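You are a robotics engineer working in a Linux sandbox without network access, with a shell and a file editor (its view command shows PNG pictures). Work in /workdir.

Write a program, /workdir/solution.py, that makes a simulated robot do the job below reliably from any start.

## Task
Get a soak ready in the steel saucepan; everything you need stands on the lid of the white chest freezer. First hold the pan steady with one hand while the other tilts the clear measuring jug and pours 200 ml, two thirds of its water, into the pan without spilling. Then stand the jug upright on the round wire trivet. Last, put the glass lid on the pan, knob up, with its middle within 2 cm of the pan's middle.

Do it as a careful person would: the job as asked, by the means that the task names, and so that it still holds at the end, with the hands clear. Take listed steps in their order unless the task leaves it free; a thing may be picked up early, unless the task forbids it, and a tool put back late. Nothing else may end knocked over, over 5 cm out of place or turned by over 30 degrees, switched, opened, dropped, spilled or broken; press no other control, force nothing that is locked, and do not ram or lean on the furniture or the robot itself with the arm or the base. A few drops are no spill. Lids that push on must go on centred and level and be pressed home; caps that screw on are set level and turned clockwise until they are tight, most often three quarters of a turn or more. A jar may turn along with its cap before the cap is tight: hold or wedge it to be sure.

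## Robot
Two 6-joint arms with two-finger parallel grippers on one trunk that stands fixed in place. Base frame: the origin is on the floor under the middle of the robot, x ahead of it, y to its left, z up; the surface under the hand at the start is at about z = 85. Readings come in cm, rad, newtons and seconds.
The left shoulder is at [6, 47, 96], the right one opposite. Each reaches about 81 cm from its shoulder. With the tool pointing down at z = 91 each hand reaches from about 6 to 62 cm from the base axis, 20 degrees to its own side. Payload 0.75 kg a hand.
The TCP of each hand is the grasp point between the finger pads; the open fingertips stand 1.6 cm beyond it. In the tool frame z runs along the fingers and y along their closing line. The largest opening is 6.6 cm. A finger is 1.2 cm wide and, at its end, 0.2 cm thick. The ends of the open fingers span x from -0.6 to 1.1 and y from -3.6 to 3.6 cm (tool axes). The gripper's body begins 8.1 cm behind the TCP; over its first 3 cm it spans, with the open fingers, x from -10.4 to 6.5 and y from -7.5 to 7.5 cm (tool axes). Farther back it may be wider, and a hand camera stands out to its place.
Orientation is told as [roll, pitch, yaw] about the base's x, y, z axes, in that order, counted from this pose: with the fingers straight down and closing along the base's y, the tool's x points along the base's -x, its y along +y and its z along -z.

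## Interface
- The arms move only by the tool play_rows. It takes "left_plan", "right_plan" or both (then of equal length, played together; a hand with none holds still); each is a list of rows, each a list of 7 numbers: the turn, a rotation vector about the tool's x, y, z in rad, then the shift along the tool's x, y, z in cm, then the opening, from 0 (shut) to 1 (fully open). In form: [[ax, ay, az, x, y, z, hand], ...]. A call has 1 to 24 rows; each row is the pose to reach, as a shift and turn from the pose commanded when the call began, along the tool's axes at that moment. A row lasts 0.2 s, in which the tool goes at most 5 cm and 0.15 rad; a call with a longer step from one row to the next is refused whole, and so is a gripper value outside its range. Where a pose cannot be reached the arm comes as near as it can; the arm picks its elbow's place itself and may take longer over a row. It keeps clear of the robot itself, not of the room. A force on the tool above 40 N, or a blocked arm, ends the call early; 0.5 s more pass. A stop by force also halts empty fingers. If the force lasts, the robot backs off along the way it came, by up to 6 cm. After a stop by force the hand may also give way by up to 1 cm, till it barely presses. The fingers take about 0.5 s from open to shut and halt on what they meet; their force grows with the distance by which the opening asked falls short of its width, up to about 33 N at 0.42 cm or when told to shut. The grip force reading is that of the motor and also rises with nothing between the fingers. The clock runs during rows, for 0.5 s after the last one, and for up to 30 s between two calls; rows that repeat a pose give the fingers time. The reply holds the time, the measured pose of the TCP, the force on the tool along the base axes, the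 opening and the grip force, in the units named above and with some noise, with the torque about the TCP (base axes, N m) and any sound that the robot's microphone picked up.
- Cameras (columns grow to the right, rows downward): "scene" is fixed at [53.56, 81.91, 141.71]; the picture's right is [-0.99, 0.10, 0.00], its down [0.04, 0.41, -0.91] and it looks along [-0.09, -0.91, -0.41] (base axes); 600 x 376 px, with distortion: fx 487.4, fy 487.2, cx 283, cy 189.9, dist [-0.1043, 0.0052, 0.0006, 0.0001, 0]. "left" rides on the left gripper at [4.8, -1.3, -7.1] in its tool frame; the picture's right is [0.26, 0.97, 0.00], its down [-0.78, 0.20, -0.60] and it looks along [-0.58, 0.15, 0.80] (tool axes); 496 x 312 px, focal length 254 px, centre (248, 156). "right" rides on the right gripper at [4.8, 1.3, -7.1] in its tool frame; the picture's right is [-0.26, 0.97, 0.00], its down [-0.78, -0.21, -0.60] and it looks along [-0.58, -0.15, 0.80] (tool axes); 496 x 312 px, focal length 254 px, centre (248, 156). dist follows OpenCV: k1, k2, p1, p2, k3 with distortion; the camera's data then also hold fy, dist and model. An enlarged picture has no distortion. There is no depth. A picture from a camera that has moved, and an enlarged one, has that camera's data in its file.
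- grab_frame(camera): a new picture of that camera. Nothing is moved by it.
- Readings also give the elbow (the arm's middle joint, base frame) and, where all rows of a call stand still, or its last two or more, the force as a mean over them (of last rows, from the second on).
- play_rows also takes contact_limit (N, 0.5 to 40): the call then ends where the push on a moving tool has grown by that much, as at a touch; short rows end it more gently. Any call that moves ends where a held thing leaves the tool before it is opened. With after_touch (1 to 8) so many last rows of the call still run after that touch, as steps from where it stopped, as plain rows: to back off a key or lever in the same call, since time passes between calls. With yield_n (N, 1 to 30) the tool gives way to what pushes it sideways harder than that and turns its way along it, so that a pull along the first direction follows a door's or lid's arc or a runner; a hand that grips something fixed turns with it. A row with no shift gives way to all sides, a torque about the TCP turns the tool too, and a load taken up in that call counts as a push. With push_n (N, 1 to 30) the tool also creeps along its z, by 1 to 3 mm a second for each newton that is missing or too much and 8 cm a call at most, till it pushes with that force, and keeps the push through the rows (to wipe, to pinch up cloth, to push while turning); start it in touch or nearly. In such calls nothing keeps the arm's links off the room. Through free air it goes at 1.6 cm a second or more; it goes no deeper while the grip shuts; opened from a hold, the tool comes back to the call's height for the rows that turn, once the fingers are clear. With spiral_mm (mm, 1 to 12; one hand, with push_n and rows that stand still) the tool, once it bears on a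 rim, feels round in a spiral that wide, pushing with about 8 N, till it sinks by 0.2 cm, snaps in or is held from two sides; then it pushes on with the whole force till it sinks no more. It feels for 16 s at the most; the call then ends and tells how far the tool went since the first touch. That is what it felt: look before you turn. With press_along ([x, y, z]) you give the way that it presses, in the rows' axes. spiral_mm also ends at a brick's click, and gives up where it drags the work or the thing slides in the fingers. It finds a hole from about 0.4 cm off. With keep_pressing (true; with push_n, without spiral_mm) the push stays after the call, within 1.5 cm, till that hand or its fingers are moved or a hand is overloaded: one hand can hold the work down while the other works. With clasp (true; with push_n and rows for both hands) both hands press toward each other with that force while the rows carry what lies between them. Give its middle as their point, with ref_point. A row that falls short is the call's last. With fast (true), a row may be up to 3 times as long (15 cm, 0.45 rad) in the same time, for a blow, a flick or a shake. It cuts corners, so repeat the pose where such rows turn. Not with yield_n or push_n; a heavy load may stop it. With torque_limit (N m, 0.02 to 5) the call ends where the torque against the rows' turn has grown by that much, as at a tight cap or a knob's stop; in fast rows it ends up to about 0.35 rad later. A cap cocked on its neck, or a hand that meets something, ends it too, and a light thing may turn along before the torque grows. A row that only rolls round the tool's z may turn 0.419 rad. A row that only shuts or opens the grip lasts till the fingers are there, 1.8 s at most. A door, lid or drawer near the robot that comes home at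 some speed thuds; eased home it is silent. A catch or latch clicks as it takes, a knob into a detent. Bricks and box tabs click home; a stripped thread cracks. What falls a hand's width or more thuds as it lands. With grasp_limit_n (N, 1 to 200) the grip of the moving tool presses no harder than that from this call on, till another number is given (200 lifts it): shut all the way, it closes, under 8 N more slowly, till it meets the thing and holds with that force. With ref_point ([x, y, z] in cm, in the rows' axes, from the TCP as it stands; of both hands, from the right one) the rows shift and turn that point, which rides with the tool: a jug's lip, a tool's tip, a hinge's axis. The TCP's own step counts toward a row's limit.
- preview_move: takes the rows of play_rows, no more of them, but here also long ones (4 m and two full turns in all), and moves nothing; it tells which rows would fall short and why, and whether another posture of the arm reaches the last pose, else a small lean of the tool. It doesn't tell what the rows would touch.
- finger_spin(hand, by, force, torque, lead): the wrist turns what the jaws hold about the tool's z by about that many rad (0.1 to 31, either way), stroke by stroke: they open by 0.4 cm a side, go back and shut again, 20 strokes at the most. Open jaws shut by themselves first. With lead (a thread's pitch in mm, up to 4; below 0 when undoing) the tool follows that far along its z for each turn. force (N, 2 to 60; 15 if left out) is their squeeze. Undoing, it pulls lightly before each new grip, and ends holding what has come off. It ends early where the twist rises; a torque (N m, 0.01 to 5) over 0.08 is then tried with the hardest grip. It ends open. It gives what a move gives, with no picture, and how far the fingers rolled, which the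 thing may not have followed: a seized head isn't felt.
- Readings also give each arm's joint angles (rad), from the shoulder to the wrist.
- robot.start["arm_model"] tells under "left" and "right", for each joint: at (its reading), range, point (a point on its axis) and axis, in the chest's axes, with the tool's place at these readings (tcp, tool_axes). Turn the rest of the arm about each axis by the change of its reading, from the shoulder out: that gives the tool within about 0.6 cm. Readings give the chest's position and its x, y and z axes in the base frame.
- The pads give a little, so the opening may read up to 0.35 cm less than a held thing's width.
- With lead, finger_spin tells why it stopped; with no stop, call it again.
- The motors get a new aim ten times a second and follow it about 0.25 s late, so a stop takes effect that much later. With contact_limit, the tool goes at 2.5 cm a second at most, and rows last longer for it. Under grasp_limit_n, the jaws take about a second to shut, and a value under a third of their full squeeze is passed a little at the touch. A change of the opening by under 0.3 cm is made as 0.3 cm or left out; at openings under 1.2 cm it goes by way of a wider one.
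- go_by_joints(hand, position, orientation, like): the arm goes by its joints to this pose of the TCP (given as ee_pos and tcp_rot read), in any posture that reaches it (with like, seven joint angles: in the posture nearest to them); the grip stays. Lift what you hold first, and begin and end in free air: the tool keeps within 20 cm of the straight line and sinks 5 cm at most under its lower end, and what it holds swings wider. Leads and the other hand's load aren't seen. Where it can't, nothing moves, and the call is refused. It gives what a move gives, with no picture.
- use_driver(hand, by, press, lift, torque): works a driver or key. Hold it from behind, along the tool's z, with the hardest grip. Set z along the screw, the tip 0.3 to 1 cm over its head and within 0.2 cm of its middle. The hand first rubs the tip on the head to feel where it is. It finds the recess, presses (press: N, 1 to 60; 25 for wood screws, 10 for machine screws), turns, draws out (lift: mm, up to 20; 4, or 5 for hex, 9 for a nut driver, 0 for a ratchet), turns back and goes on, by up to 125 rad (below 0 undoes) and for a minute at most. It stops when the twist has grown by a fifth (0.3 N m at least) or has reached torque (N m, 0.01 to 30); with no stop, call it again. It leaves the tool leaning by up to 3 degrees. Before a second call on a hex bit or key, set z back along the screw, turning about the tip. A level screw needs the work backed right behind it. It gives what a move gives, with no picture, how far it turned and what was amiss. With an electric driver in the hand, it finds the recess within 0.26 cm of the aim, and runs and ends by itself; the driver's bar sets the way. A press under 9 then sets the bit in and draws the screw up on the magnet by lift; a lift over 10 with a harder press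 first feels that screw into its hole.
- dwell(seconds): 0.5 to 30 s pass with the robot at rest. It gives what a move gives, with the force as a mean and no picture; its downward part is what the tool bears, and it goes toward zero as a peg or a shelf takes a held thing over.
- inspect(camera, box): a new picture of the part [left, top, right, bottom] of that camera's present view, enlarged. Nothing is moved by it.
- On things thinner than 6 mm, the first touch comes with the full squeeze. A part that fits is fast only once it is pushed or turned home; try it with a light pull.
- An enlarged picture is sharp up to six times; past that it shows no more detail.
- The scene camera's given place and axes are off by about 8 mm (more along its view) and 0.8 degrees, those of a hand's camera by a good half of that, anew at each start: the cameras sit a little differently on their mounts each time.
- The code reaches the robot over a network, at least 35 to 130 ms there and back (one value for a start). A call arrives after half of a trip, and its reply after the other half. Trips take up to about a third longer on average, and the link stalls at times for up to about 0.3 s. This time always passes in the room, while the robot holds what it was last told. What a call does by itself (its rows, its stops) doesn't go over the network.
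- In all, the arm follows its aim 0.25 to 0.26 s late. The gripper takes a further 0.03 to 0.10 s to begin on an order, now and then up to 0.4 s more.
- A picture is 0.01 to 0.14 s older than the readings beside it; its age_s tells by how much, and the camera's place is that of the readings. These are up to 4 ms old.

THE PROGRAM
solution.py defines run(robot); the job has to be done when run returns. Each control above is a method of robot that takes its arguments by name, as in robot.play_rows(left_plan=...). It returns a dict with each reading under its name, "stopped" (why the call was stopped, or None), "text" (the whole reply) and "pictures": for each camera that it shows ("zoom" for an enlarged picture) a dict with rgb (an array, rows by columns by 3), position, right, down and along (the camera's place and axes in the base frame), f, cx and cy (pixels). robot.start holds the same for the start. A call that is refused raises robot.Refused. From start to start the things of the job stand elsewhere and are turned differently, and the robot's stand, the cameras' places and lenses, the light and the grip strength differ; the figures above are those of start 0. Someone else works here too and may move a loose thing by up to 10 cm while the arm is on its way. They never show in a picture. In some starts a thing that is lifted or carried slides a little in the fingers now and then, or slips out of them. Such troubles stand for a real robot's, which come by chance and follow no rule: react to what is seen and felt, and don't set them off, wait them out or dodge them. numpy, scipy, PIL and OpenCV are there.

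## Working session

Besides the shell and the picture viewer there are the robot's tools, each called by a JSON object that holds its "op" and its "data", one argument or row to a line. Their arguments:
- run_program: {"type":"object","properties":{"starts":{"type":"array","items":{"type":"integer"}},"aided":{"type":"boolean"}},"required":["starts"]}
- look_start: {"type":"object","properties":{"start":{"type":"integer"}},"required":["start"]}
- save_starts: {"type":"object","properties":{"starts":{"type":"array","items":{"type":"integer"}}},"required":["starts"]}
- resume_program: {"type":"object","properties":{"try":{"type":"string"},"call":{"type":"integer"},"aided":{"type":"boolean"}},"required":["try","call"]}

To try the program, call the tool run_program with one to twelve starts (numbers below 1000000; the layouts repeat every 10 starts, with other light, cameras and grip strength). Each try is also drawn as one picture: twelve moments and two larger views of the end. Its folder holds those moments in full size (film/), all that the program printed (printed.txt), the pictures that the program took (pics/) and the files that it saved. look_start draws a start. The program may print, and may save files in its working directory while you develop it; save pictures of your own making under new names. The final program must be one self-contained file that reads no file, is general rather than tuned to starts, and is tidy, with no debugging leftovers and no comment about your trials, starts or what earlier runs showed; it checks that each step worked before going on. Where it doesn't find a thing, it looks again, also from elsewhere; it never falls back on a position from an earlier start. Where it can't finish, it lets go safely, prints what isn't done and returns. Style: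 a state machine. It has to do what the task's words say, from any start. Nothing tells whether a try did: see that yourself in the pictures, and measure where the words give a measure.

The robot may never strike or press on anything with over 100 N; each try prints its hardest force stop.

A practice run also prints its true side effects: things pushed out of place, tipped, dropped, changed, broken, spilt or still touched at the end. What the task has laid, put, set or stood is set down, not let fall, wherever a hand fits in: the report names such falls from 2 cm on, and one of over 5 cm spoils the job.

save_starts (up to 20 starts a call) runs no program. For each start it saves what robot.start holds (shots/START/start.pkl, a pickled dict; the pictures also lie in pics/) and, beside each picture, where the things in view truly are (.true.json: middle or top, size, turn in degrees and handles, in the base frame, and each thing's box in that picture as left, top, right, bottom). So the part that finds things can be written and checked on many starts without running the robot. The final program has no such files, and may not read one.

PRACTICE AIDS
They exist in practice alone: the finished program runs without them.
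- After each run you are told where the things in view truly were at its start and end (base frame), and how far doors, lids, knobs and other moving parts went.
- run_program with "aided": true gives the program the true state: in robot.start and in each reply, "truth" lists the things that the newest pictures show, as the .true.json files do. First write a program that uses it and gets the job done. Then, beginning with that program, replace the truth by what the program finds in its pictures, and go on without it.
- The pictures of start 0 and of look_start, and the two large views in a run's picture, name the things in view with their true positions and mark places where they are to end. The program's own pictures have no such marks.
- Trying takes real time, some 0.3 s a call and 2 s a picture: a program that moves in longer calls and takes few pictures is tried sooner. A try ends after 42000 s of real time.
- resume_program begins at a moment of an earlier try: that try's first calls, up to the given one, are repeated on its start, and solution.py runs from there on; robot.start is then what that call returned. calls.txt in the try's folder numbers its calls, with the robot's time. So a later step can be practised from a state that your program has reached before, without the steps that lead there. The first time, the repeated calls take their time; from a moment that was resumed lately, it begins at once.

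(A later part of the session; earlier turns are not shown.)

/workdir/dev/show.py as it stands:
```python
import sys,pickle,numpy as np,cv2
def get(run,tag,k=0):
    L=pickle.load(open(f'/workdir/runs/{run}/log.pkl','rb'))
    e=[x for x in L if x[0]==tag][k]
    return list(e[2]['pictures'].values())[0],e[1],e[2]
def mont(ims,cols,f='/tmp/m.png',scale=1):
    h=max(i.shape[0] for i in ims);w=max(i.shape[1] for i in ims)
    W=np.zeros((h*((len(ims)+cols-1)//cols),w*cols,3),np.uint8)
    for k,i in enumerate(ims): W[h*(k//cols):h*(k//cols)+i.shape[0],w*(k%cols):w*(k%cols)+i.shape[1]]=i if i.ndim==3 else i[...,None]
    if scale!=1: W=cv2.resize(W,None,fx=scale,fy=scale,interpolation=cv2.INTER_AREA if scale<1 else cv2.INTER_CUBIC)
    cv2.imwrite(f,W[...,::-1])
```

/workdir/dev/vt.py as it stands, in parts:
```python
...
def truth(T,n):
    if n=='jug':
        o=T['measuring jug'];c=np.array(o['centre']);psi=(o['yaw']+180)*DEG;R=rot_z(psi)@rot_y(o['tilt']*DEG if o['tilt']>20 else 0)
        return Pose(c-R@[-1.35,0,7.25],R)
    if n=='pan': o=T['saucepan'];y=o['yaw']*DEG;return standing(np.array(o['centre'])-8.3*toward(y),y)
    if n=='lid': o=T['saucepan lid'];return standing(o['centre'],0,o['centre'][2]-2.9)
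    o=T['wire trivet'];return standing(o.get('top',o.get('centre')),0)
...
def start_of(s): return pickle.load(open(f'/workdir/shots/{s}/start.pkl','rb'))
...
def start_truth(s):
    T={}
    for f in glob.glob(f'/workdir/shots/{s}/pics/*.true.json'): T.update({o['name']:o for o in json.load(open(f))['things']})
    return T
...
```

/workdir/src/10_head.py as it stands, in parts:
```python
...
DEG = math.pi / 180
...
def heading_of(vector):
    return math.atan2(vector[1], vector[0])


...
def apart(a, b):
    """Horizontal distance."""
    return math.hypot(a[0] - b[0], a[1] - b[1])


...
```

```bash
cd /workdir && sed -n 1,280p src/60_job.py
```

```text
# ---------------------------------------------------------------- grasps, in each thing's own frame

JUG_HOLD = Pose(np.array([-JUG_BAR, -0.8, 10.0]), pointing(-90 * DEG, 10 * DEG))
JUG_SIDESTEP = np.array([-0.5, 0.0, 0.0])       # leaves the inner finger room beside the jug's wall
JUG_LOOK = Pose(np.array([-3.0, 0.0, 7.0]) - pointing(-90 * DEG, 35 * DEG) @ (28 * SIGHT + LENS["right"]),
                pointing(-90 * DEG, 35 * DEG))
NUDGE_SPOT = np.array([-8.7, 2.5, 12.9])        # beside the top of the handle, for an anticlockwise turn
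NUDGING_PART = np.array([0.35, 0.0, -0.6])      # of the shut fingers, in the tool's frame
SWIVEL, LONGEST_STROKE = np.array([2.0, 0.0, 0.0]), 70 * DEG
PAN_HOLD = Pose(np.array([21.5, 0.0, 8.4]), pointing(math.pi, 60 * DEG))
TAKING_HEADING, PLACING_HEADING = 38 * DEG, 48 * DEG       # of the spout, from the right arm's bearing


def knob_hold(place, back=0.0):
    """The steepest grasp of the lid's knob that is within reach, or a pose that far short of one."""
    holds = [backed(Pose((KNOB_HEIGHT + 0.15) * UP, place.R.T @ pointing(bearing("left", place.p), dip * DEG)), back)
             for dip in range(45, 19, -1)]
    return next((hold for hold in holds if stretch("left", compose(place, hold)) < EASY_REACH + 1), holds[-1])


def swung_to(place, tool, joints):
    """The left hand at a place, turned about the upright so that its wrist stays bent."""
    straight = bearing("left", place) - heading_of(tool.R[:, 2])
    options = [Pose(place, rot_z(straight - degrees * DEG) @ tool.R) for degrees in (0, 15, 30, 45)]
    return max(options, key=lambda option: min(0.8, ease("left", [option, shifted(option, -4 * UP)], joints)))


def hook_room(jug_pose, pan_place):
    """The room between the jug's handle and the pan."""
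    x, y, _ = relative(pan_place, compose(jug_pose, JUG_HOLD)).p
    return min(math.hypot(x, y) - PAN_RIM, math.hypot(x - np.clip(x, 0, 25), y) - 1.3) - 1.3


def swivelled(place, angle):
    """Where the standing jug gets to when its handle is pushed round."""
    return compose(place, Pose(SWIVEL - rot_z(angle) @ SWIVEL, rot_z(angle)))


def way_round(place, swing, pan_place):
    """The turn itself, or the long way round if that keeps the jug's handle better clear of the pan."""
    def rating(way):
        return min(2.0, *(hook_room(swivelled(place, t * way), pan_place)
                          for t in np.linspace(0, 1, 13)[1:])) - 0.3 * abs(way)

    return max(swing, swing - math.copysign(2 * math.pi, swing), key=rating)


def plan_nudge(place, angle, arms):
    """The arm that best pushes the jug's handle round by an angle, and its path in the jug's frame."""
    contact = NUDGE_SPOT * [1, math.copysign(1, angle), 1]
    spots = [contact * [1, 1.6, 1]] + [SWIVEL + rot_z(t * angle) @ (contact - SWIVEL) for t in np.linspace(0, 1, 4)[1:]]
    plans = []
    for arm, lean in itertools.product(arms, range(0, 31, 5)):
        R = place.R.T @ pointing(bearing(arm.side, place.p), (90 - lean) * DEG)
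        path = [Pose(spot - R @ NUDGING_PART, R) for spot in spots]
        over_rim = max(0.0, *(unit(spot * LEVEL) @ R[:, 2] for spot in spots))
        if ease(arm.side, [compose(place, tool) for tool in [backed(path[0], 7)] + path], arm.joints) > 0.35:
            plans.append((over_rim + 0.2 * lean * DEG, arm, path))
    if not plans:
        raise Setback("neither arm can turn the jug where it stands")
    return min(plans, key=lambda plan: plan[0])[1:]


def plan_pour(pan_place, joints):
    """How easy the pour is for the right arm, and the heading of the spout that makes it easiest."""
    def rating(heading):
        return ease("right", [compose(pouring(pan_place, heading, degrees), JUG_HOLD)
                              for degrees in range(0, 81, 10)], joints)

    return max((rating(heading), heading)
               for heading in bearing("right", pan_place.p) + np.arange(40, 61, 4) * DEG)


def plan_pull(pan_place, joints):
    """How far to draw the pan along its handle, if at all, to bring it within reach of the pour."""
    lengths = np.arange(0.0, max(pan_place.p[0] - TABLE_CORNERS[0][0] - PAN_RIM, 1.0), 2.0)
    return max(lengths[:, None] * pan_place.R[:, 0],
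               key=lambda pull: min(0.5, plan_pour(shifted(pan_place, pull), joints)[0]))


class Carry:
    """How the jug sits in the right hand, and by how much that hand's readings are off."""

    def __init__(self, tool, place):
        self.R, self.bias = tool.R.T @ place.R, np.zeros(3)

    def jug_at(self, tool):
        R = tool.R @ self.R
        return Pose(tool.p + self.bias - R @ JUG_HOLD.p, R)

    def tool_for(self, pose):
        return Pose(pose.p + pose.R @ JUG_HOLD.p - self.bias, pose.R @ self.R.T)

    def correct(self, tool, fit, sight):
        """Take over a fit, but trust the readings more along the camera's line of sight."""
        self.R = tool.R.T @ fit.R
        miss = fit.p + fit.R @ JUG_HOLD.p - tool.p
        self.bias = miss - 0.7 * sight * (miss @ sight)


# ---------------------------------------------------------------- the job

class State(Enum):
    SURVEY = auto()
    TURN_JUG = auto()
    HOLD_PAN = auto()
    TAKE_JUG = auto()
    POUR = auto()
    MEASURE = auto()
    PLACE_JUG = auto()
    CHECK_JUG = auto()
    LEAVE_PAN = auto()
    TAKE_LID = auto()
    PLACE_LID = auto()
    CHECK_LID = auto()
    FINISH = auto()
    GIVE_UP = auto()
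    END = auto()


MOST_VISITS = 10
AFTER_SETBACK = {State.POUR: State.MEASURE, State.TAKE_JUG: State.TURN_JUG, State.GIVE_UP: State.END,
                 State.FINISH: State.END}


class Job:
    """Each state is the method of its name, which returns the next state or raises Setback."""

    def __init__(self, robot):
        self.robot = robot
        self.left, self.right = Arm(robot, "left"), Arm(robot, "right")
        self.pan = Thing("pan", round_pan, pan, (7, 0, 6), size=16, distance=38, dip=65, sure=(0.5, 0.52),
                         bulk=drum(PAN_RIM, 0, PAN_HEIGHT))
        self.lid = Thing("lid", lid, lid, (0, 0, 2.5), size=8, distance=34, dip=70, sure=(0.4, 0.5),
                         bulk=drum(LID_RIM, 0, 1.5))
        self.jug = Thing("jug", round_jug, jug, (0, 0, 7.5), size=11, distance=27, dip=90, sure=(0.38, 0.38))
        self.trivet = Thing("trivet", round_trivet, trivet, (0, 0, 1), size=9, distance=38, dip=70, sure=(0.43, 0.5))
        self.scene = Scene(robot, (self.left, self.right), (self.pan, self.lid))
        self.fill = self.volume = STATED_FILL
        self.carry = self.pour_heading = self.last_pour = self.pan_seen = self.lid_hold = None
        self.pan_pull, self.tilt_error, self.pours = np.zeros(3), 0.0, 0
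        self.visits, self.setbacks, self.state = Counter(), Counter(), State.SURVEY
        self.undone = ["pouring the water", "standing the jug on the trivet", "putting the lid on"]

    def run(self):
        while self.state is not State.END:
            self.visits[self.state] += 1
            if self.visits[self.state] > MOST_VISITS:
                self.state = State.GIVE_UP
            try:
                self.state = getattr(self, self.state.name.lower())()
            except Setback as setback:
                print(f"{self.state.name}: {setback}")
                self.setbacks[self.state] += 1
                self.recover()
                self.state = AFTER_SETBACK.get(self.state, self.state)
        print("Not done: " + ", ".join(self.undone) + "." if self.undone else "Done.")

    def recover(self):
        """Right the jug if it is held, and take empty hands out of the way."""
        for arm in (self.right, self.left):
            for step in (partial(self.check_grips, arm), partial(self.make_safe, arm)):
                try:
                    step()
                except Setback as setback:
                    print(f"Recovering: {setback}")

    def make_safe(self, arm):
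        if arm.load is self.jug:
            self.straighten_jug()
        elif arm.load is None:
            arm.withdraw(0.0 if self.state is State.TURN_JUG else 0.6 if arm is self.right else 1.0)

    def check_grips(self, *arms):
        reply = self.robot.dwell(seconds=0.5)
        for arm in arms:
            arm.check_grip(reply)

    @property
    def poured(self):
        return "pouring the water" not in self.undone

    # ------------------------------------------------------------ looking

    def locate(self, thing, arm):
        """Find a thing with a hand's camera, which stays on it. Gives its fit in that arm's readings."""
        self.scene.find(thing)
        spots = SEARCH_SPOTS
        if thing.place:
            spots = [thing.place.p] + sorted(spots, key=partial(apart, thing.place.p))
        for spot in spots:
            middle = thing.middle_at(thing.place) if spot is spots[0] and thing.place else spot + 5 * UP
            tool = viewpoint(arm.side, middle, thing.distance, thing.dip)
            if tool:
                arm.travel(tool)
                arm.open(1.0)
                fit = search(arm.view(), thing, spot)
                if fit:
                    thing.clarity = fit.score
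                    self.note(thing, arm, fit)
                    return fit
        raise Setback(f"the {thing.name} is nowhere to be seen")

    def note(self, thing, arm, fit):
        """Keep a hand's fit as the thing's place, on whatever it is nearest to standing on."""
        place = arm.levelled(fit)
        floors = {"jug": (0, TRIVET_HEIGHT), "lid": (0, LID_SEAT)}.get(thing.name, (0,))
        if thing is self.jug and not (self.trivet.place and apart(place.p, self.trivet.place.p) < TRIVET_RIM):
            floors = (0,)
        height = min((TABLE + floor for floor in floors), key=lambda z: abs(z - place.p[2]))
        thing.place = standing(place.p, heading_of(place.R[:, 0]), height)

    def close_in(self, arm, thing, stations, hold, shut=False):
        """Bring the hand to a hold, looking again from each station on the way."""
        seen = thing.place
        arm.travel(compose(seen, stations[0]))
        for station in stations:
            arm.reach(compose(seen, station), passes=2, within=0.4)
            fit = track(arm.view(), thing, seen, max(0.22, 0.5 * thing.clarity))
            if not fit and self.setbacks[self.state] < 2:
                raise Setback(f"the {thing.name} does not show where it was")
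            seen = fit or seen
        if shut:
            arm.open(0.0)
        if self.scene.shows_moved(thing):
            raise Setback(f"the {thing.name} has been moved")
        if np.linalg.norm(compose(seen, stations[-1]).p - arm.pose.p) > 0.7:
            arm.reach(compose(seen, stations[-1]), 1.0, passes=2, within=0.3)
        arm.reach(compose(seen, hold), 1.0)
        self.note(thing, arm, seen)
        self.scene.compare(thing)

    def sight_jug(self):
        """Correct the held jug's pose by the scene camera. Gives the view and the fit, or None."""
        self.right.check_grip(self.right.reply)
        guess = shifted(self.carry.jug_at(self.right.pose), self.scene.error)
        view = self.scene.zoom(self.jug, self.jug.middle_at(guess), 10.5)
        fit = fit_near(view, partial(jug, level=None), guess, spread_of(1.3, 1.3, 3, 3))
        if fit.score < 0.27 or fit.seen < 0.35:
            return None
        self.carry.correct(self.right.pose, shifted(fit, -self.scene.error), unit(fit.p - view.eye))
        return view, fit

    def set_volume(self, volume):
        self.volume = volume
        self.jug.body, self.jug.shape = (partial(shape, level=level_of(volume)) for shape in (round_jug, jug))

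    # ------------------------------------------------------------ carrying the jug

    def carry_jug(self, goal):
        """Carry the upright jug to a pose, keeping it away from the pan."""
        now, middle = self.carry.jug_at(self.right.pose), self.pan.place.p
        start = heading_of(now.R[:, 0])
        swing, poses = wrap(heading_of(goal.R[:, 0]) - start), []
        for t in np.linspace(0, 1, 2 + int(apart(now.p, goal.p) / 5))[1:-1]:
            p = now.p + t * (goal.p - now.p)
            p = p + max(0.0, 19 - apart(p, middle)) * toward(heading_of(p - middle))
            poses.append(Pose(p, rot_z(start + t * swing)))
        self.right.sweep([self.carry.tool_for(pose) for pose in poses + [goal]], 2.0)

    def tilted_tool(self, degrees):
        return self.carry.tool_for(pouring(self.pan.place, self.pour_heading, degrees))

    def jug_tilt(self):
        return tilt_of(self.carry.jug_at(self.right.pose).R) / DEG

    def straighten_jug(self):
        if self.pour_heading is not None and self.jug_tilt() > 15:
            self.right.sweep([self.tilted_tool(degrees) for degrees in np.linspace(self.jug_tilt(), 0, 6)[1:]])

    def over_trivet(self, height, heading=PLACING_HEADING):
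        place = self.trivet.place.p
        return standing(place, bearing("right", place) + heading, TABLE + TRIVET_HEIGHT + height)

    # ------------------------------------------------------------ the states

    def survey(self):
        self.left.travel(PARK["left"])
        for thing, arm in ((self.pan, self.left), (self.lid, self.left), (self.jug, self.right),
                           (self.trivet, self.right)):
```

```bash
cd /workdir && sed -n 280,530p src/60_job.py
```

```text
                           (self.trivet, self.right)):
            if not self.scene.find(thing):
                self.locate(thing, arm)
                arm.travel(PARK[arm.side])
        fit = self.scene.sighted.get("jug")
        if fit:
            level, clarity = water_level(self.scene.zoom(self.jug, self.jug.middle_at(fit), 10.5), fit)
            if clarity > 0.4 and volume_at(level) > ASKED:
                self.fill = volume_at(level)
        self.set_volume(self.fill)
        return State.TURN_JUG

    def turn_jug(self):
        """Look at the jug, and swivel it a stroke with shut fingers if the right hand cannot get at its handle."""
        self.locate(self.jug, self.right)
        place = self.jug.place
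        swing = wrap(bearing("right", place.p) + TAKING_HEADING - heading_of(place.R[:, 0]))
        if abs(swing) < 20 * DEG:
            return State.TAKE_JUG if self.poured or self.left.load else State.HOLD_PAN
        self.let_go_of_pan()
        swing = way_round(place, swing, self.pan.place)
        stroke = swing / math.ceil(abs(swing) / LONGEST_STROKE)
        arm, path = plan_nudge(place, stroke, (self.right, self.left))
        if arm is self.left:
            self.right.travel(PARK["right"])
            self.locate(self.jug, arm)
        self.close_in(arm, self.jug, [backed(path[0], 7)], path[0], shut=True)
        start, place = arm.pose, self.jug.place
        for tool in path[1:]:
            arm.reach(shifted(start, place.R @ (tool.p - path[0].p)), 0.7, passes=1)
        self.jug.place = swivelled(place, stroke)
        arm.glide([shifted(arm.aim, 1.5 * unit(place.R @ (path[-2].p - path[-1].p)))], 0.8)
        arm.withdraw(0.0)
        if arm is self.left:
            arm.travel(PARK["left"])
        return State.TURN_JUG

    def hold_pan(self):
        arm = self.left
        self.locate(self.pan, arm)
        self.close_in(arm, self.pan, [backed(PAN_HOLD, by) for by in (13, 5.5)], PAN_HOLD)
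        arm.grip(self.pan, (1.2, 3.2), force=15)
        self.pan_pull = plan_pull(self.pan.place, self.right.joints)
        self.slide_pan(self.pan_pull)
        return State.POUR if self.right.load else State.TAKE_JUG

    def slide_pan(self, by):
        if by.any():
            self.left.reach(shifted(self.left.pose, by), 1.0)
            self.pan.place = shifted(self.pan.place, by)
            self.scene.sighted["pan"] = shifted(self.pan.place, self.scene.error)

    def let_go_of_pan(self):
        if self.left.load is self.pan:
            pull, self.pan_pull = self.pan_pull, np.zeros(3)
            self.slide_pan(-pull)
            self.left.withdraw(1.0)
            self.left.travel(PARK["left"])

    def take_jug(self):
        arm, hold = self.right, shifted(JUG_HOLD, JUG_SIDESTEP)
        arm.open(0.65)
        self.close_in(arm, self.jug, [JUG_LOOK, backed(hold, 10), backed(hold, 5)], hold)
        arm.grip(self.jug, (0.2, 1.7), -self.jug.place.R @ JUG_SIDESTEP, force=15)
        self.carry = Carry(arm.pose, self.jug.place)
        arm.reach(self.carry.tool_for(shifted(self.jug.place, 4 * UP)), 0.8, passes=2, within=0.5)
        self.sight_jug()
        return State.PLACE_JUG if self.poured else State.MEASURE if self.pours else State.POUR

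    def pour(self):
        arm = self.right
        if not arm.load:
            return State.TURN_JUG
        if not self.left.load:
            return State.HOLD_PAN
        self.pour_heading = plan_pour(self.pan.place, arm.joints)[1]
        ready = ready_tilt(self.volume)
        self.carry_jug(pouring(self.pan.place, self.pour_heading, 0))
        self.sight_jug()
        arm.sweep([self.tilted_tool(degrees) for degrees in np.linspace(0, ready - 12, 5)], 2.0)
        for degrees in (ready - 6, ready):
            arm.sweep([self.tilted_tool(degrees)], 1.0)
            self.sight_jug()
        self.left.check_grip(arm.reply)

        wanted = self.fill - (ASKED + self.fill * 2 / 3) / 2
        top = top_tilt(self.volume, wanted, ready) + self.tilt_error
        tilts = pour_tilts(ready, top)
        ramp = int(np.argmax(tilts)) + 1
        before, self.last_pour, self.pours = self.volume, None, self.pours + 1
        sag = Pose(arm.aim.p - arm.pose.p, arm.aim.R @ arm.pose.R.T)

        def aims(some):
            return [Pose(tool.p + sag.p, sag.R @ tool.R) for tool in map(self.tilted_tool, some)]

        arm.play(aims(tilts[:ramp]))
        shortfall = np.clip(top - self.jug_tilt(), -3, 3)
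        arm.play(aims(tilts[ramp + 3:] + shortfall * (tilts[ramp + 3:] - ready) / (top - ready)))
        self.last_pour = before, ready, top
        self.set_volume(wanted)
        self.straighten_jug()
        return State.MEASURE

    def measure(self):
        """Read the water that is left, and pour again if too little has gone."""
        if not self.right.load:
            return State.TURN_JUG
        if not self.pours:
            return State.POUR
        for pose in (self.over_trivet(4.0), self.over_trivet(4.0, 25 * DEG), shifted(self.jug.place, 5 * UP)):
            self.carry_jug(pose)
            self.check_grips(self.right)
            sighting = self.sight_jug()
            level, clarity = water_level(*sighting) if sighting else (0, 0)
            if clarity > 0.35:
                self.set_volume(volume_at(level))
                print(f"Poured {self.fill - self.volume:.0f} ml, by the water left in the jug.")
                break
        else:
            print(f"Poured {self.fill - self.volume:.0f} ml, going by the tilt; the water level does not show.")
        if self.fill - self.volume < ASKED - SHORT_MEASURE and self.pours < 3:
            if self.last_pour:
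                before, ready, top = self.last_pour
                self.tilt_error = float(np.clip(top - top_tilt(before, self.volume, ready), -3, 6))
            return State.POUR
        self.undone.remove("pouring the water")
        return State.PLACE_JUG

    def place_jug(self):
        arm = self.right
        if not arm.load:
            return State.TURN_JUG
        for _ in range(3):
            self.scene.find(self.trivet)
            self.carry_jug(self.over_trivet(3.0))
            self.sight_jug()
            arm.reach(self.carry.tool_for(self.over_trivet(3.0)), 1.0, passes=2, within=0.4)
            if not self.scene.shows_moved(self.trivet):
                break
        arm.set_down(3.0)
        self.jug.place = self.over_trivet(0.0)
        arm.withdraw(0.5)
        return State.CHECK_JUG

    def check_jug(self):
        self.locate(self.jug, self.right)
        self.right.travel(PARK["right"])
        self.scene.find(self.trivet)
        if apart(self.jug.place.p, self.trivet.place.p) > 5.5:
            print("The jug is not wholly on the trivet.")
            return State.TURN_JUG
        self.undone.remove("standing the jug on the trivet")
        return State.LEAVE_PAN

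    def leave_pan(self):
        """Let go of the pan, and set the right hand's camera to watch it."""
        self.let_go_of_pan()
        self.pan_seen = self.locate(self.pan, self.right)
        return State.TAKE_LID

    def take_lid(self):
        arm = self.left
        self.locate(self.lid, arm)
        *stations, hold = (knob_hold(self.lid.place, back) for back in (13, 6, 0))
        self.close_in(arm, self.lid, stations, hold)
        arm.grip(self.lid, (2.5, 4.7))
        self.lid_hold = relative(self.lid.place, arm.pose)
        return State.PLACE_LID

    def lid_offset(self):
        """From its seat on the pan to the held lid as the right hand sees both, or None."""
        view = self.right.view()
        level = levelling(self.pan_seen.R)
        still = polish(view, pan, self.pan_seen, self.pan_seen, spread_of(0.3, 0.3, 0.5, 1))
        if still.score < 0.55 * self.pan_seen.score:
            moved = search(view, self.pan, self.pan.place.p)
            if moved and apart(moved.p, self.pan_seen.p) > 2:
                self.pan_seen = moved
                self.note(self.pan, self.right, moved)
                raise Setback("the pan has been moved")
        held = self.left.pose.p - self.lid_hold.p[2] * UP - self.pan.place.p
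        guess = Pose(self.pan_seen.p + level.T @ held, level.T)
        fit = fit_near(view, lid_band, guess, spread_of(1.5, 1.2, 5, 0.1), 15000)
        return level @ (fit.p - self.pan_seen.p) - LID_SEAT * UP if fit.score > 0.4 else None

    def place_lid(self):
        arm, hover = self.left, 4.0
        if not arm.load:
            return State.TAKE_LID
        seat = self.pan.place.p + (LID_SEAT + self.lid_hold.p[2]) * UP
        lifted = arm.above(arm.pose, seat[2] + hover + 1)
        arm.reach(lifted, 1.2, passes=2, within=0.8)
        target = swung_to(seat + hover * UP, arm.pose, arm.joints)
        for _ in range(4):
            arm.reach(target, 2.0, passes=3, within=0.2)
            arm.check_grip(arm.reply)
            offset = self.lid_offset()
            if offset is None or math.hypot(*offset[:2]) < 0.3:
                break
            target = Pose(arm.pose.p - offset + min(offset[2], 3.0) * UP, target.R)
        arm.set_down(2.5)
        for _ in range(2):
            offset = self.lid_offset()
            if offset is None or math.hypot(*offset[:2]) < 0.25:
                break
            arm.reach(shifted(arm.pose, 1.2 * UP - offset * LEVEL), 0.5, passes=3, within=0.2)
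            arm.set_down(1.0)
        self.lid.place = shifted(self.pan.place, LID_SEAT * UP)
        arm.withdraw(1.0)
        arm.travel(PARK["left"])
        return State.CHECK_LID

    def check_lid(self):
        view = self.right.view()
        seen = fit_near(view, pan, self.pan_seen, spread_of(0.7, 0.4, 0.7, 2), 3000)
        seat = shifted(seen, LID_SEAT * seen.R[:, 2])
        fit = fit_near(view, lid, seat, spread_of(1.5, 0.8, 3, 0.1))
        x, y, z = relative(seat, fit).p
        print(f"The lid is {math.hypot(x, y):.1f} cm from the pan's middle.")
        if fit.score < 0.3 or math.hypot(x, y) > 1.2 or abs(z) > 1.5:
            return State.LEAVE_PAN
        self.undone.remove("putting the lid on")
        return State.FINISH

    def finish(self):
        self.right.travel(PARK["right"])
        return State.END

    def give_up(self):
        """Set down whatever is held, let go and clear the hands."""
        if self.right.load:
            self.straighten_jug()
            self.carry_jug(self.over_trivet(3.0))
            self.right.set_down(3.0)
        self.right.withdraw(0.5)
        if self.left.load is self.lid:
            self.left.reach(self.left.above(self.left.pose, TABLE + 19), 1.2, passes=1)
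            self.left.reach(shifted(compose(self.lid.place, self.lid_hold), 3 * UP), 1.2)
            self.left.set_down(3.0)
        self.let_go_of_pan()
        self.left.withdraw(1.0)
        return State.END


def run(robot):
    Job(robot).run()
```

```bash
cd /workdir && cat dev/hooks.py dev/mock.py dev/lg.py dev/vt.py; ls; ls runs 2>/dev/null | tail -30
```

```text
# ================================================================ development hooks
import pickle, time, traceback, builtins
np.set_printoptions(precision=2, suppress=True, linewidth=200)
LOG, TRUTH, NOTES = [], {}, []
DEV = dict(pour=True, stop=None)
#DEVFLAGS


class Spy:
    def __init__(s, robot):
        s.robot, s.start, s.Refused, s.last, s.n = robot, robot.start, robot.Refused, robot.start, 0
        TRUTH.update({o['name']: o for o in robot.start.get('truth', [])})

    def __getattr__(s, name):
        def call(**kw):
            r = getattr(s.robot, name)(**kw)
            s.n += 1
            TRUTH.update({o['name']: o for o in r.get('truth', [])})
            if 'clock' in r: s.last = r
            LOG.append(dict(kind='call', n=s.n, state=JOB[0].state.name if JOB else '', name=name, kw=kw, reply=r,
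                            last={k: v for k, v in s.last.items() if k.startswith(('left', 'right', 'clock'))},
                            truth=dict(TRUTH)))
            return r
        return call


JOB = []
DEPTH = [0]
def spy_on(name):
    inner = globals()[name]
    def outer(view, *a, **k):
        DEPTH[0] += 1
        t = time.process_time()
        try: r = inner(view, *a, **k)
        finally: DEPTH[0] -= 1
        if DEPTH[0] == 0:
            sh = a[0]; sh = getattr(getattr(sh, 'func', sh), '__name__', '')
            pl = lambda x: [pl(y) for y in x] if isinstance(x, list) else (dict(x._asdict()) if hasattr(x, '_asdict') else x)
            LOG.append(dict(kind='fit', fn=name, shape=sh, result=pl(r), eye=view.eye.copy(), cpu=time.process_time() - t,
                            args=[pl(x) for x in a if not callable(x)], state=JOB[0].state.name if JOB else '',
                            clear=np.packbits(view.clear > 0)))
        return r
    globals()[name] = outer
for _n in ('fit_near', 'find_round', 'fit_turned', 'water_level', 'polish'): spy_on(_n)


def state_hook(name):
    inner = getattr(Job, name)
    def outer(self):
        if DEV['stop'] == name: return State.END
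        t = self.robot.last.get('clock')
        NOTES.append(f"{name}@{self.robot.n}/{t}")
        try: return inner(self)
        finally:
            LOG.append(dict(kind='state', name=name, truth=dict(TRUTH), error=self.scene.error.copy(), volume=self.volume, fill=self.fill,
                            places={x.name: x.place and tuple(x.place[:2]) for x in (self.jug, self.pan, self.lid, self.trivet)}))
    setattr(Job, name, outer)
for _s in State:
    if _s is not State.END: state_hook(_s.name.lower())

_sight = Job.sight_jug
def sight_hook(self):
    before = tuple(self.carry.jug_at(self.right.pose))
    r = _sight(self)
    LOG.append(dict(kind='sight', state=self.state.name, before=before, after=tuple(self.carry.jug_at(self.right.pose)), ok=r is not None, truth=dict(TRUTH),
                    pan=tuple(self.pan.place), error=self.scene.error.copy()))
    return r
Job.sight_jug = sight_hook

if not DEV['pour']:
    top_tilt = lambda volume, wanted, ready: ready + 1.0
    SHORT_MEASURE = 1000
    _set = Job.set_volume
    Job.set_volume = lambda self, v: _set(self, self.fill)


def run(robot):
    spy = Spy(robot)
    try:
        JOB.append(Job(spy))
        JOB[0].run()
    except Exception:
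        print(traceback.format_exc()[-900:])
    finally:
        print(' '.join(NOTES), spy.last.get('clock'))
        pickle.dump(LOG, open('log.pkl', 'wb'))
"""Kinematic stand-in for the robot: catches plain errors and unreachable moves in the state machine."""
import sys;sys.path.insert(0,'/workdir/dev')
import vt
from vt import *
import base
class Refused(Exception): pass
class Mock:
    Refused=Refused
    def __init__(s,start,events=None):
        s.S=start_of(start);s.start=s.S;T=start_truth(start);s.W={n:truth(T,n) for n in('jug','pan','lid','trivet')}
        s.W['jug']=standing(s.W['jug'].p,heading_of(s.W['jug'].R[:,0]));s.vol=300
        s.aim={h:Pose(np.array(s.S[h+'_ee_pos']),base.rpy(s.S[h+'_tcp_rot'])) for h in('left','right')};s.pose=dict(s.aim)
        s.q={h:np.delete(s.S[h+'_joint angles'],2) for h in s.aim};s.gap={h:6.6 for h in s.aim};s.held={h:None for h in s.aim};s.t=0;s.F={h:0 for h in s.aim};s.n=0
        s.events=events or {};s.worst=[0,9,9];s.cam=None
    def reply(s,stopped=None):
        r={'stopped':stopped,'clock':s.t}
        for h in s.aim:
            r.update({h+'_ee_pos':s.pose[h].p,h+'_tcp_rot':base.to_rpy(s.pose[h].R),h+'_ft_force':[0,0,s.F[h]],h+'_finger_gap':s.gap[h],h+'_elbow':SHOULDER[h]+30*UP,h+'_joint angles':np.insert(s.q[h],2,0)})
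        return r
    def go(s,h,P,smooth=True):
        s.aim[h]=P;s.F[h]=0
        if s.held[h]:
            n,rel=s.held[h];o=compose(P,rel)
            floor=85+(1.5 if n=='jug' and apart(o.p,s.W['trivet'].p)<11 else 8.6 if n=='lid' and apart(o.p,s.W['pan'].p)<5 else 0)
            if o.p[2]<floor: s.F[h]=6*(floor-o.p[2]);P=shifted(P,(floor-o.p[2])*UP)
            s.W[n]=compose(P,rel)
            if n=='jug':
                hs=np.linspace(0,4,21);d=tilt_of(o.R)/DEG
                if d>30:
                    for _ in range(2): hd=np.interp(s.vol,retained(d,hs),hs);s.vol-=.1*OUTFLOW*hd**2/(1+.1*hd)
        if s.gap[h]<.1 and not s.held[h]:
            for _ in range(60):
                loc=relative(s.W['jug'],compose(P,Pose(NUDGING_PART,np.eye(3)))).p
                if not(loc[2]<15 and -10.5<loc[0]<-6 and abs(loc[1])<2.5): break
                s.W['jug']=swivelled(s.W['jug'],np.sign(loc[1])*.5*DEG)
        o=postures(h,P)
        if not o: print('  UNREACHABLE',h,s.job.state.name,P.p,round(stretch(h,P),1));s.pose[h]=P;return
        q=min(o,key=lambda q:np.abs(q-s.q[h]).sum())
        if smooth and np.abs(q-s.q[h]).max()>.6: print('  JUMP',h,s.job.state.name,s.q[h],q)
        if (stretch(h,P)>58 or leeway(q)<.15 or abs(q[4])<.15) and getattr(s,'said',0)!=(h,s.job.state): s.said=(h,s.job.state);print('  tight',h,s.job.state.name,P.p,round(stretch(h,P),1),q)
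        s.worst=[max(s.worst[0],stretch(h,P)),min(s.worst[1],leeway(q)),min(s.worst[2],abs(q[4]))]
        s.q[h]=q;s.pose[h]=P
    def play_rows(s,left_plan=None,right_plan=None,**k):
        h='left' if left_plan else 'right';rows=np.array(left_plan or right_plan);a=s.aim[h];last=a;assert len(rows)<=24
        s.n+=1;key=(s.job.state.name,s.job.visits[s.job.state]);s.cnt=getattr(s,'cnt',Counter());s.cnt[key]+=1
        ev=s.events.get(key+(s.cnt[key],))
        if ev and ev(s,h): return s.reply('mock stop')
        for r in rows:
            P=compose(a,Pose(r[3:6],turn(r[:3])));d=relative(last,P)
            if np.linalg.norm(d.p)>5 or np.linalg.norm(turn_of(d.R))>.15: raise Refused('long row')
            s.go(h,P);last=P;s.t+=.2
        s.t+=.6
        if h=='right' and s.job.state.name=='POUR':
            for _ in range(3): s.go(h,P)
        if rows[-1,6]>0: s.gap[h]=6.6*rows[-1,6];s.held[h]=None
        elif not s.held[h] and s.gap[h]>0:
            s.gap[h]=0
            for n,pt,g in(('jug',JUG_HOLD.p,1),('pan',PAN_HOLD.p,2.2),('lid',5.2*UP,3.9)):
                loc=relative(s.W[n],s.pose[h]).p
                if (np.linalg.norm(loc-pt)<2 if pt is not None else abs(np.hypot(*loc[:2])-5.65)<1.5 and 11<loc[2]<15):
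                    s.gap[h]=g;s.held[h]=n,relative(s.pose[h],s.W[n]);break
        return s.reply()
    def go_by_joints(s,hand,position,orientation,like):
        assert len(like)==7
        s.go(hand,Pose(np.array(position),base.rpy(orientation)),False);s.t+=2.5;return s.reply()
    def dwell(s,seconds): s.t+=seconds;return s.reply()
    def grab_frame(s,camera): s.cam=camera;return {'pictures':{camera:s.S['pictures'][camera]}}
    def inspect(s,camera,box): return {'pictures':{'zoom':s.S['pictures']['scene']}}
def trial(start,events=None,prep=None):
    m=Mock(start,events);G=vt.__dict__
    if prep: prep(m)
    def of(shape):
        n=getattr(shape,'func',shape).__name__.replace('round_','').replace('_band','');return n
    def near(view,shape,guess,spread,tries=0):
        n=of(shape)
        if n not in m.W: return Fit(guess.p,guess.R,.7,1)
        o=m.W[n];return Fit(o.p,o.R,.7,1) if np.linalg.norm(o.p-guess.p)<2.5*spread[0]+1 else Fit(guess.p,guess.R,.1,1)
    G['fit_near']=near;G['polish']=lambda v,sh,p,g,sp:near(v,sh,g,sp)
    G['find_round']=lambda v,sh,lo,hi,hs,sp:[(lambda o:Fit(o.p,o.R,.7,1) if np.all(o.p[:2]>lo)and np.all(o.p[:2]<hi) else Fit(np.r_[lo,85.],np.eye(3),.1,1))(m.W[of(sh)])]
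    G['fit_turned']=lambda v,sh,b,g,sp:[b]
    G['water_level']=lambda v,p:(level_of(m.vol),.6)
    m.job=Job(m);m.job.run()
    print(start,'t',round(m.t),'vol',round(m.vol),'jug',m.W['jug'].p-m.W['trivet'].p,'lid',m.W['lid'].p-m.W['pan'].p,'worst',np.array(m.worst),{k.name:v for k,v in m.job.visits.items() if v>1})
    return m
if __name__=='__main__':
    for s in range(10): trial(s)
import sys;sys.path.insert(0,'/workdir/dev')
from vt import *
import base
def load(run): return pickle.load(open(f'/workdir/runs/{run}/log.pkl','rb'))
def runs(pat): return [f.split('/')[-2] for f in sorted(glob.glob(f'/workdir/runs/{pat}/log.pkl'))]
def tool_of(r,h): return Pose(np.array(r[h+'_ee_pos']),base.rpy(r[h+'_tcp_rot']))
def tj(T):
    o=T['measuring jug'];c=np.array(o['centre']);h=np.array(o['handles'][0])-c;t=o['tilt']*DEG
    psi=np.arctan2(-h[1],-h[0]);e=np.arctan2(h[2],np.hypot(h[0],h[1]))-np.arctan2(.75,8.05)
    if t>35*DEG: psi=(o['yaw']+180)*DEG;e=t
    R=rot_z(psi)@rot_y(e);return Pose(c-R@[-1.35,0,7.25],R)
def tru(T,n): return tj(T) if n=='jug' else truth(T,n)
def pics(L):
    "yields (call entry, view with the mask used, fits made on it)"
    cur=None
    for e in L:
        if e['kind']=='call' and e['reply'].get('pictures'):
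            if cur: yield cur
            cur=(e,[])
        elif e['kind']=='fit' and cur: cur[1].append(e)
    if cur: yield cur
def view_of(e,f=None):
    v=View(list(e['reply']['pictures'].values())[0])
    if f: v.eye=f['eye'].copy();v.clear=np.unpackbits(f['clear'])[:v.clear.size].reshape(v.clear.shape).astype(np.float32)
    return v
def res(f):
    r=f['result'];r=r[0] if isinstance(r,list) else r
    return Fit(**r) if isinstance(r,dict) else r
def trace(run,a=0,b=999,fits=True):
    for e in load(run):
        if e['kind']=='call':
            n=e['n'];T=e['truth']
            if not a<=n<=b: continue
            r=e['reply'];kw=e['kw']
            if 'clock' in r:
                h=kw.get('hand') or('left' if 'left_plan' in kw else 'right');rows=kw.get(h+'_plan')
                print(n,e['state'],e['name'][:4],h[0],len(rows) if rows else '',r['clock'],np.array(r[h+'_ee_pos']),'gap',r[h+'_finger_gap'],'F',np.array(r[h+'_ft_force']),'q',np.delete(r[h+'_joint angles'],2),r['stopped'] or '')
            else: print(n,e['state'],e['name'],kw.get('camera'),{k.split()[-1][:3]:(o.get('centre'),o.get('yaw'),o.get('tilt')) for o in r.get('truth',[]) for k in [o['name']] if k in('measuring jug','saucepan lid')} if not fits else '')
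        elif e['kind']=='fit' and a<=n<=b and fits:
            f=res(e);nm=e['shape'].replace('round_','').replace('_band','')
            if e['fn']=='water_level': print('     water',round(volume_at(f[0])),round(f[1],2));continue
            if nm not in RS: continue
            t=tru(T,nm);print('    ',e['fn'],e['shape'],f'{f.score:.2f} {f.seen:.2f}',err(f,t)[:3],np.round(err(f,t)[3:],1),f"cpu {e['cpu']:.1f}")
if __name__=='__main__': trace(sys.argv[1],*map(int,sys.argv[2:]))
import sys,glob,pickle,time,os
sys.path.insert(0,'/workdir/dev')
for f in sorted(glob.glob('/workdir/src/[1-6]*.py')): exec(compile(open(f).read(),f,'exec'))
from show import mont
np.set_printoptions(precision=2,suppress=True,linewidth=170)
def draw(view,shape,pose,s=1,im=None):
    if im is None:
        im=np.clip(view.rgb*1.15,0,255).astype(np.uint8);im[view.clear==0,2]=120
        im=cv2.resize(im,None,fx=s,fy=s,interpolation=cv2.INTER_CUBIC)
    o=Outline(view,shape(eye_of(view,pose)));_,px,n=o.place(pose.p[None],pose.R[None]);r=o.response(px,n,1.0)[0]
    for u,v in zip(px[0],r):
        if abs(u).max()<3000: cv2.circle(im,tuple(np.round((u+.5)*s*8-4).astype(int)),8,(0,255,0) if v>.25 else (255,0,255),-1,cv2.LINE_AA,3)
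    return im
def entries(tag,runs='007*'):
    for f in sorted(glob.glob(f'/workdir/runs/{runs}/log.pkl')):
        for e in pickle.load(open(f,'rb')):
            if e[0]==tag: yield f.split('/')[-2],list(e[2]['pictures'].values())[0],e[2],(e[3] if len(e)>3 else {o['name']:o for o in e[2]['truth']})
def truth(T,n):
    if n=='jug':
        o=T['measuring jug'];c=np.array(o['centre']);psi=(o['yaw']+180)*DEG;R=rot_z(psi)@rot_y(o['tilt']*DEG if o['tilt']>20 else 0)
        return Pose(c-R@[-1.35,0,7.25],R)
    if n=='pan': o=T['saucepan'];y=o['yaw']*DEG;return standing(np.array(o['centre'])-8.3*toward(y),y)
    if n=='lid': o=T['saucepan lid'];return standing(o['centre'],0,o['centre'][2]-2.9)
    o=T['wire trivet'];return standing(o.get('top',o.get('centre')),0)
TRY=0
def err(f,t): return np.r_[f.p-t.p,turn_of(f.R@t.R.T)/DEG]
import base
def hand_entries(tag,runs='007*'):
    for f in sorted(glob.glob(f'/workdir/runs/{runs}/log.pkl')):
        for e in pickle.load(open(f,'rb')):
            if e[0]==tag:
                h,pic=list(e[2]['pictures'].items())[0];r=e[1]
                yield f.split('/')[-2],pic,h,Pose(np.array(r[h+'_ee_pos']),base.rpy(r[h+'_tcp_rot'])),r[h+'_finger_gap'],(e[3] if len(e)>3 else {o['name']:o for o in e[2]['truth']})
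def start_of(s): return pickle.load(open(f'/workdir/shots/{s}/start.pkl','rb'))
_off={}
def cam_offset(s,h):
    if (s,h) not in _off:
        S=start_of(s);v=View(S['pictures'][h]);tcp=Pose(np.array(S[h+'_ee_pos']),base.rpy(S[h+'_tcp_rot']))
        f=fit_near(v,lambda e:fingers(6.6),tcp,spread_of(.4,.4,.2,.2),1500);_off[s,h]=relative(tcp,f).p
    return _off[s,h]
def hviews(tag,runs='007*'):
    for run,pic,h,tcp,g,T in hand_entries(tag,runs):
        v=View(pic);v.eye=v.eye-tcp.R@cam_offset(int(run.split('start')[1]),h)
        for b in finger_bodies(g): v.hide(tcp.p+b@tcp.R.T,4)
        yield run,v,tcp,T
import json
def start_truth(s):
    T={}
    for f in glob.glob(f'/workdir/shots/{s}/pics/*.true.json'): T.update({o['name']:o for o in json.load(open(f))['things']})
    return T
def start_view(s,h):
    S=start_of(s);v=View(S['pictures'][h]);tcp=Pose(np.array(S[h+'_ee_pos']),base.rpy(S[h+'_tcp_rot']))
    v.eye=v.eye-tcp.R@cam_offset(s,h)
    for b in finger_bodies(6.6): v.hide(tcp.p+b@tcp.R.T,4)
    return v
RS={'jug':round_jug,'pan':round_pan,'lid':lid,'trivet':round_trivet};FS={'jug':jug,'pan':pan,'lid':lid,'trivet':trivet}
def dh(f,t): return wrap(heading_of(f.R[:,0])-heading_of(t.R[:,0]))/DEG
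build.sh
dev
pics
runs
shots
solution.py
src
start0
007_start18
007_start3
007_start5
007_start8
007_start9
008_start100
008_start101
008_start102
008_start103
008_start104
008_start105
008_start106
008_start107
008_start108
008_start109
009_start102
010_start102
011_start102
012_start102
013_start102
014_start102
015_start108
016_start113
016_start115
016_start117
016_start118
016_start119
018_start120
019_start120
020_start120
```

```bash
cd /workdir && cat > /tmp/lay.py <<'E'
import sys;sys.path.insert(0,'/workdir/dev')
from vt import *
for s in sorted(map(int,os.listdir('/workdir/shots')),key=lambda s:(s%10,s)):
    T=start_truth(s)
    try:
        p,l,j,t=(truth(T,n) for n in('pan','lid','jug','trivet'))
    except Exception as e: print(s,'miss',e);continue
    S=start_of(s)
    if s<20 or s>=200: print(s,'pan',p.p[:2],round(heading_of(p.R[:,0])/DEG),'lid',l.p[:2],'d',round(apart(p.p,l.p),1),'jug',j.p[:2],round(heading_of(j.R[:,0])/DEG),'triv',t.p[:2],'cam',np.array(S['pictures']['scene']['position']).round(), [k for k in T if k not in('measuring jug','saucepan','saucepan lid','wire trivet')])
E
python3 /tmp/lay.py
```

```text
0 pan [47.  12.2] 180 lid [72.1 14. ] d 25.2 jug [ 39.99 -16.71] 73 triv [ 63. -10.] cam [ 54.  82. 142.] ['chest freezer lid']
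10 pan [47.  12.2] 180 lid [72.1 14. ] d 25.2 jug [ 39.99 -16.71] 73 triv [ 63. -10.] cam [ 26.  81. 137.] ['chest freezer lid']
200 pan [47.  12.2] 180 lid [72.1 14. ] d 25.2 jug [ 39.99 -16.71] 73 triv [ 63. -10.] cam [ 20.  76. 144.] ['chest freezer lid']
210 pan [47.  12.3] -180 lid [72.1 14. ] d 25.2 jug [ 39.99 -16.71] 73 triv [ 63. -10.] cam [ 30. -87. 129.] ['chest freezer lid']
1 pan [47.  12.3] -180 lid [70.8 18.1] d 24.5 jug [34.41 -7.46] 98 triv [ 63. -10.] cam [ 49. -85. 128.] ['chest freezer lid']
11 pan [47.  12.3] -180 lid [70.8 18.1] d 24.5 jug [34.41 -7.46] 98 triv [ 63. -10.] cam [ 33. -84. 130.] ['chest freezer lid']
201 pan [47.  12.2] 180 lid [70.8 18.1] d 24.5 jug [34.41 -7.56] 98 triv [ 63. -10.] cam [ 51.  92. 137.] ['chest freezer lid']
211 pan [47.  12.2] 180 lid [70.8 18.1] d 24.5 jug [34.41 -7.56] 98 triv [ 63. -10.] cam [ 49.  96. 123.] ['chest freezer lid']
2 pan [47.   7.2] 180 lid [71.9 20.4] d 28.2 jug [ 37.11 -11.27] 81 triv [ 63. -15.] cam [ 36. -85. 135.] ['chest freezer lid']
12 pan [47.   7.2] 180 lid [71.9 20.4] d 28.2 jug [ 37.11 -11.27] 81 triv [ 63. -15.] cam [ 50.  94. 129.] ['chest freezer lid']
202 pan [47.   7.3] -180 lid [71.9 20.4] d 28.1 jug [ 37.11 -11.17] 81 triv [ 63. -15.] cam [ 27. -86. 124.] ['chest freezer lid']
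212 pan [47.   7.2] 180 lid [71.9 20.4] d 28.2 jug [ 37.11 -11.27] 81 triv [ 63. -15.] cam [ 42. -84. 142.] ['chest freezer lid']
3 pan [47.   7.2] 180 lid [68.2 14.4] d 22.4 jug [ 40.55 -20.21] -22 triv [ 63. -15.] cam [ 52. 117. 145.] ['chest freezer lid']
13 pan [47.   7.3] -180 lid [68.2 14.4] d 22.4 jug [ 40.55 -20.11] -22 triv [ 63. -15.] cam [ 46.  83. 136.] ['chest freezer lid']
203 pan [47.   7.3] -180 lid [68.2 14.4] d 22.4 jug [ 40.55 -20.11] -22 triv [ 63. -15.] cam [ 71. -86. 123.] ['chest freezer lid']
213 pan [47.   7.3] -180 lid [68.2 14.4] d 22.4 jug [ 40.55 -20.11] -22 triv [ 63. -15.] cam [ 34. -88. 123.] ['chest freezer lid']
4 pan [47.  12.2] 180 lid [67.9 15.4] d 21.1 jug [35.31 -7.57] 81 triv [ 63. -10.] cam [ 41. -83. 131.] ['chest freezer lid']
14 pan [47.  12.3] -180 lid [67.9 15.4] d 21.1 jug [35.31 -7.47] 81 triv [ 63. -10.] cam [  58. -100.  141.] ['chest freezer lid']
204 pan [47.  12.3] -180 lid [67.9 15.4] d 21.1 jug [35.31 -7.47] 81 triv [ 63. -10.] cam [ 47.  87. 130.] ['chest freezer lid']
214 pan [47.  12.3] -180 lid [67.9 15.4] d 21.1 jug [35.31 -7.47] 81 triv [ 63. -10.] cam [ 41.  84. 139.] ['chest freezer lid']
5 pan [47.  12.2] 180 lid [72.1 22.9] d 27.3 jug [42.85 -9.45] -88 triv [ 63. -10.] cam [ 34. -76. 139.] ['chest freezer lid']
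15 pan [47.  12.3] -180 lid [72.1 22.9] d 27.2 jug [42.85 -9.35] -88 triv [ 63. -10.] cam [ 44.  86. 135.] ['chest freezer lid']
205 pan [47.  12.2] 180 lid [72.1 22.9] d 27.3 jug [42.85 -9.45] -88 triv [ 63. -10.] cam [ 65. -75. 143.] ['chest freezer lid']
215 pan [47.  12.3] -180 lid [72.1 22.9] d 27.2 jug [42.85 -9.35] -88 triv [ 63. -10.] cam [   0. -101.  147.] ['chest freezer lid']
6 pan [47.   2.2] 180 lid [70.4 11.5] d 25.2 jug [ 37.97 -19.4 ] 74 triv [ 63. -20.] cam [ 42. -90. 139.] ['chest freezer lid']
16 pan [47.   2.2] 180 lid [70.4 11.5] d 25.2 jug [ 37.97 -19.4 ] 74 triv [ 63. -20.] cam [ 54. -90. 138.] ['chest freezer lid']
206 pan [47.   2.2] 180 lid [70.4 11.5] d 25.2 jug [ 37.97 -19.4 ] 74 triv [ 63. -20.] cam [ 42. 114. 155.] ['chest freezer lid']
216 pan [47.   2.2] 180 lid [70.4 11.5] d 25.2 jug [ 37.97 -19.4 ] 74 triv [ 63. -20.] cam [ 57. -89. 139.] ['chest freezer lid']
7 pan [47.  12.3] -180 lid [70.  26.1] d 26.8 jug [ 40.57 -15.46] 113 triv [ 63. -10.] cam [ 44.  95. 127.] ['chest freezer lid']
17 pan [47.  12.3] -180 lid [70.  26.1] d 26.8 jug [ 40.57 -15.46] 113 triv [ 63. -10.] cam [ 17.  88. 141.] ['chest freezer lid']
207 pan [47.  12.2] 180 lid [70.  26.1] d 26.9 jug [ 40.57 -15.56] 113 triv [ 63. -10.] cam [ 42.  97. 129.] ['chest freezer lid']
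217 pan [47.  12.3] -180 lid [70.  26.1] d 26.8 jug [ 40.57 -15.46] 113 triv [ 63. -10.] cam [ 64. -86. 122.] ['chest freezer lid']
8 pan [47.  12.2] 180 lid [69. 27.] d 26.5 jug [ 38.72 -13.28] -12 triv [ 63. -10.] cam [ 44.  97. 131.] ['chest freezer lid']
18 pan [47.  12.3] -180 lid [69. 27.] d 26.5 jug [ 38.72 -13.28] -12 triv [ 63. -10.] cam [ 15. -98. 125.] ['chest freezer lid']
208 pan [47.  12.3] -180 lid [69. 27.] d 26.5 jug [ 38.72 -13.28] -12 triv [ 63. -10.] cam [ 54. -98. 144.] ['chest freezer lid']
218 miss 'wire trivet'
9 pan [47.   7.2] 180 lid [69.4 17.8] d 24.8 jug [ 40.73 -11.55] 24 triv [ 63. -15.] cam [ 65. -83. 135.] ['chest freezer lid']
19 pan [47.   7.2] 180 lid [69.4 17.8] d 24.8 jug [ 40.73 -11.55] 24 triv [ 63. -15.] cam [ 57.  89. 130.] ['chest freezer lid']
209 pan [47.   7.3] -180 lid [69.4 17.8] d 24.7 jug [ 40.73 -11.55] 24 triv [ 63. -15.] cam [ 35.  84. 143.] ['chest freezer lid']
219 pan [47.   7.3] -180 lid [69.4 17.8] d 24.7 jug [ 40.73 -11.55] 24 triv [ 63. -15.] cam [ 30.  88. 128.] ['chest freezer lid']
```

```bash
cd /workdir && ls runs/018_start120 runs/018_start120/film | head -40; cat runs/018_start120/printed.txt | cut -c1-900; ls runs/*.png | tail
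```

```text
runs/018_start120:
calls.txt
film
film.png
log.pkl
pics
printed.txt
solution.py

runs/018_start120/film:
00_0s.png
01_17s.png
02_42s.png
03_60s.png
04_85s.png
05_108s.png
06_136s.png
07_168s.png
08_208s.png
09_245s.png
10_303s.png
11_368s.png
HOLD_PAN: the pan is no longer where it was
Poured 183 ml, by the water left in the jug.
PLACE_LID: the left arm was stopped: stopped in row 2 (left hand): the held thing left the tool; the commanded pose is now the measured one
Recovering: the left hand does not hold the lid
TAKE_LID: the left arm refused a move: it found no way there; nothing moved
TAKE_LID: the left arm refused a move: it found no way there; nothing moved
TAKE_LID: the left arm refused a move: it found no way there; nothing moved
TAKE_LID: the left arm refused a move: it found no way there; nothing moved
TAKE_LID: the left arm refused a move: it found no way there; nothing moved
TAKE_LID: the left arm refused a move: it found no way there; nothing moved
TAKE_LID: the left arm refused a move: it found no way there; nothing moved
TAKE_LID: the left arm refused a move: it found no way there; nothing moved
TAKE_LID: the left arm refused a move: it found no way there; nothing moved
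Not done: putting the lid on.
survey@3/0.0 turn_jug@13/1.4 hold_pan@16/6.2 hold_pan@31/22.8 take_jug@45/42.9 pour@62/62.6 measure@72/78.8 place_jug@75/82.2 check_jug@89/95.6 leave_pan@97/104.1 take_lid@107/118.5 place_lid@124/135.8 place_lid@134/153.9 take_lid@134/153.9 take_lid@163/178.1 take_lid@192/201.6 take_lid@221/225.1 take_lid@250/248.7 take_lid@280/273.4 take_lid@309/297.0 take_lid@338/320.4 take_lid@367/343.5 give_up@396/366.8 368.4ls: cannot access 'runs/*.png': No such file or directory
```

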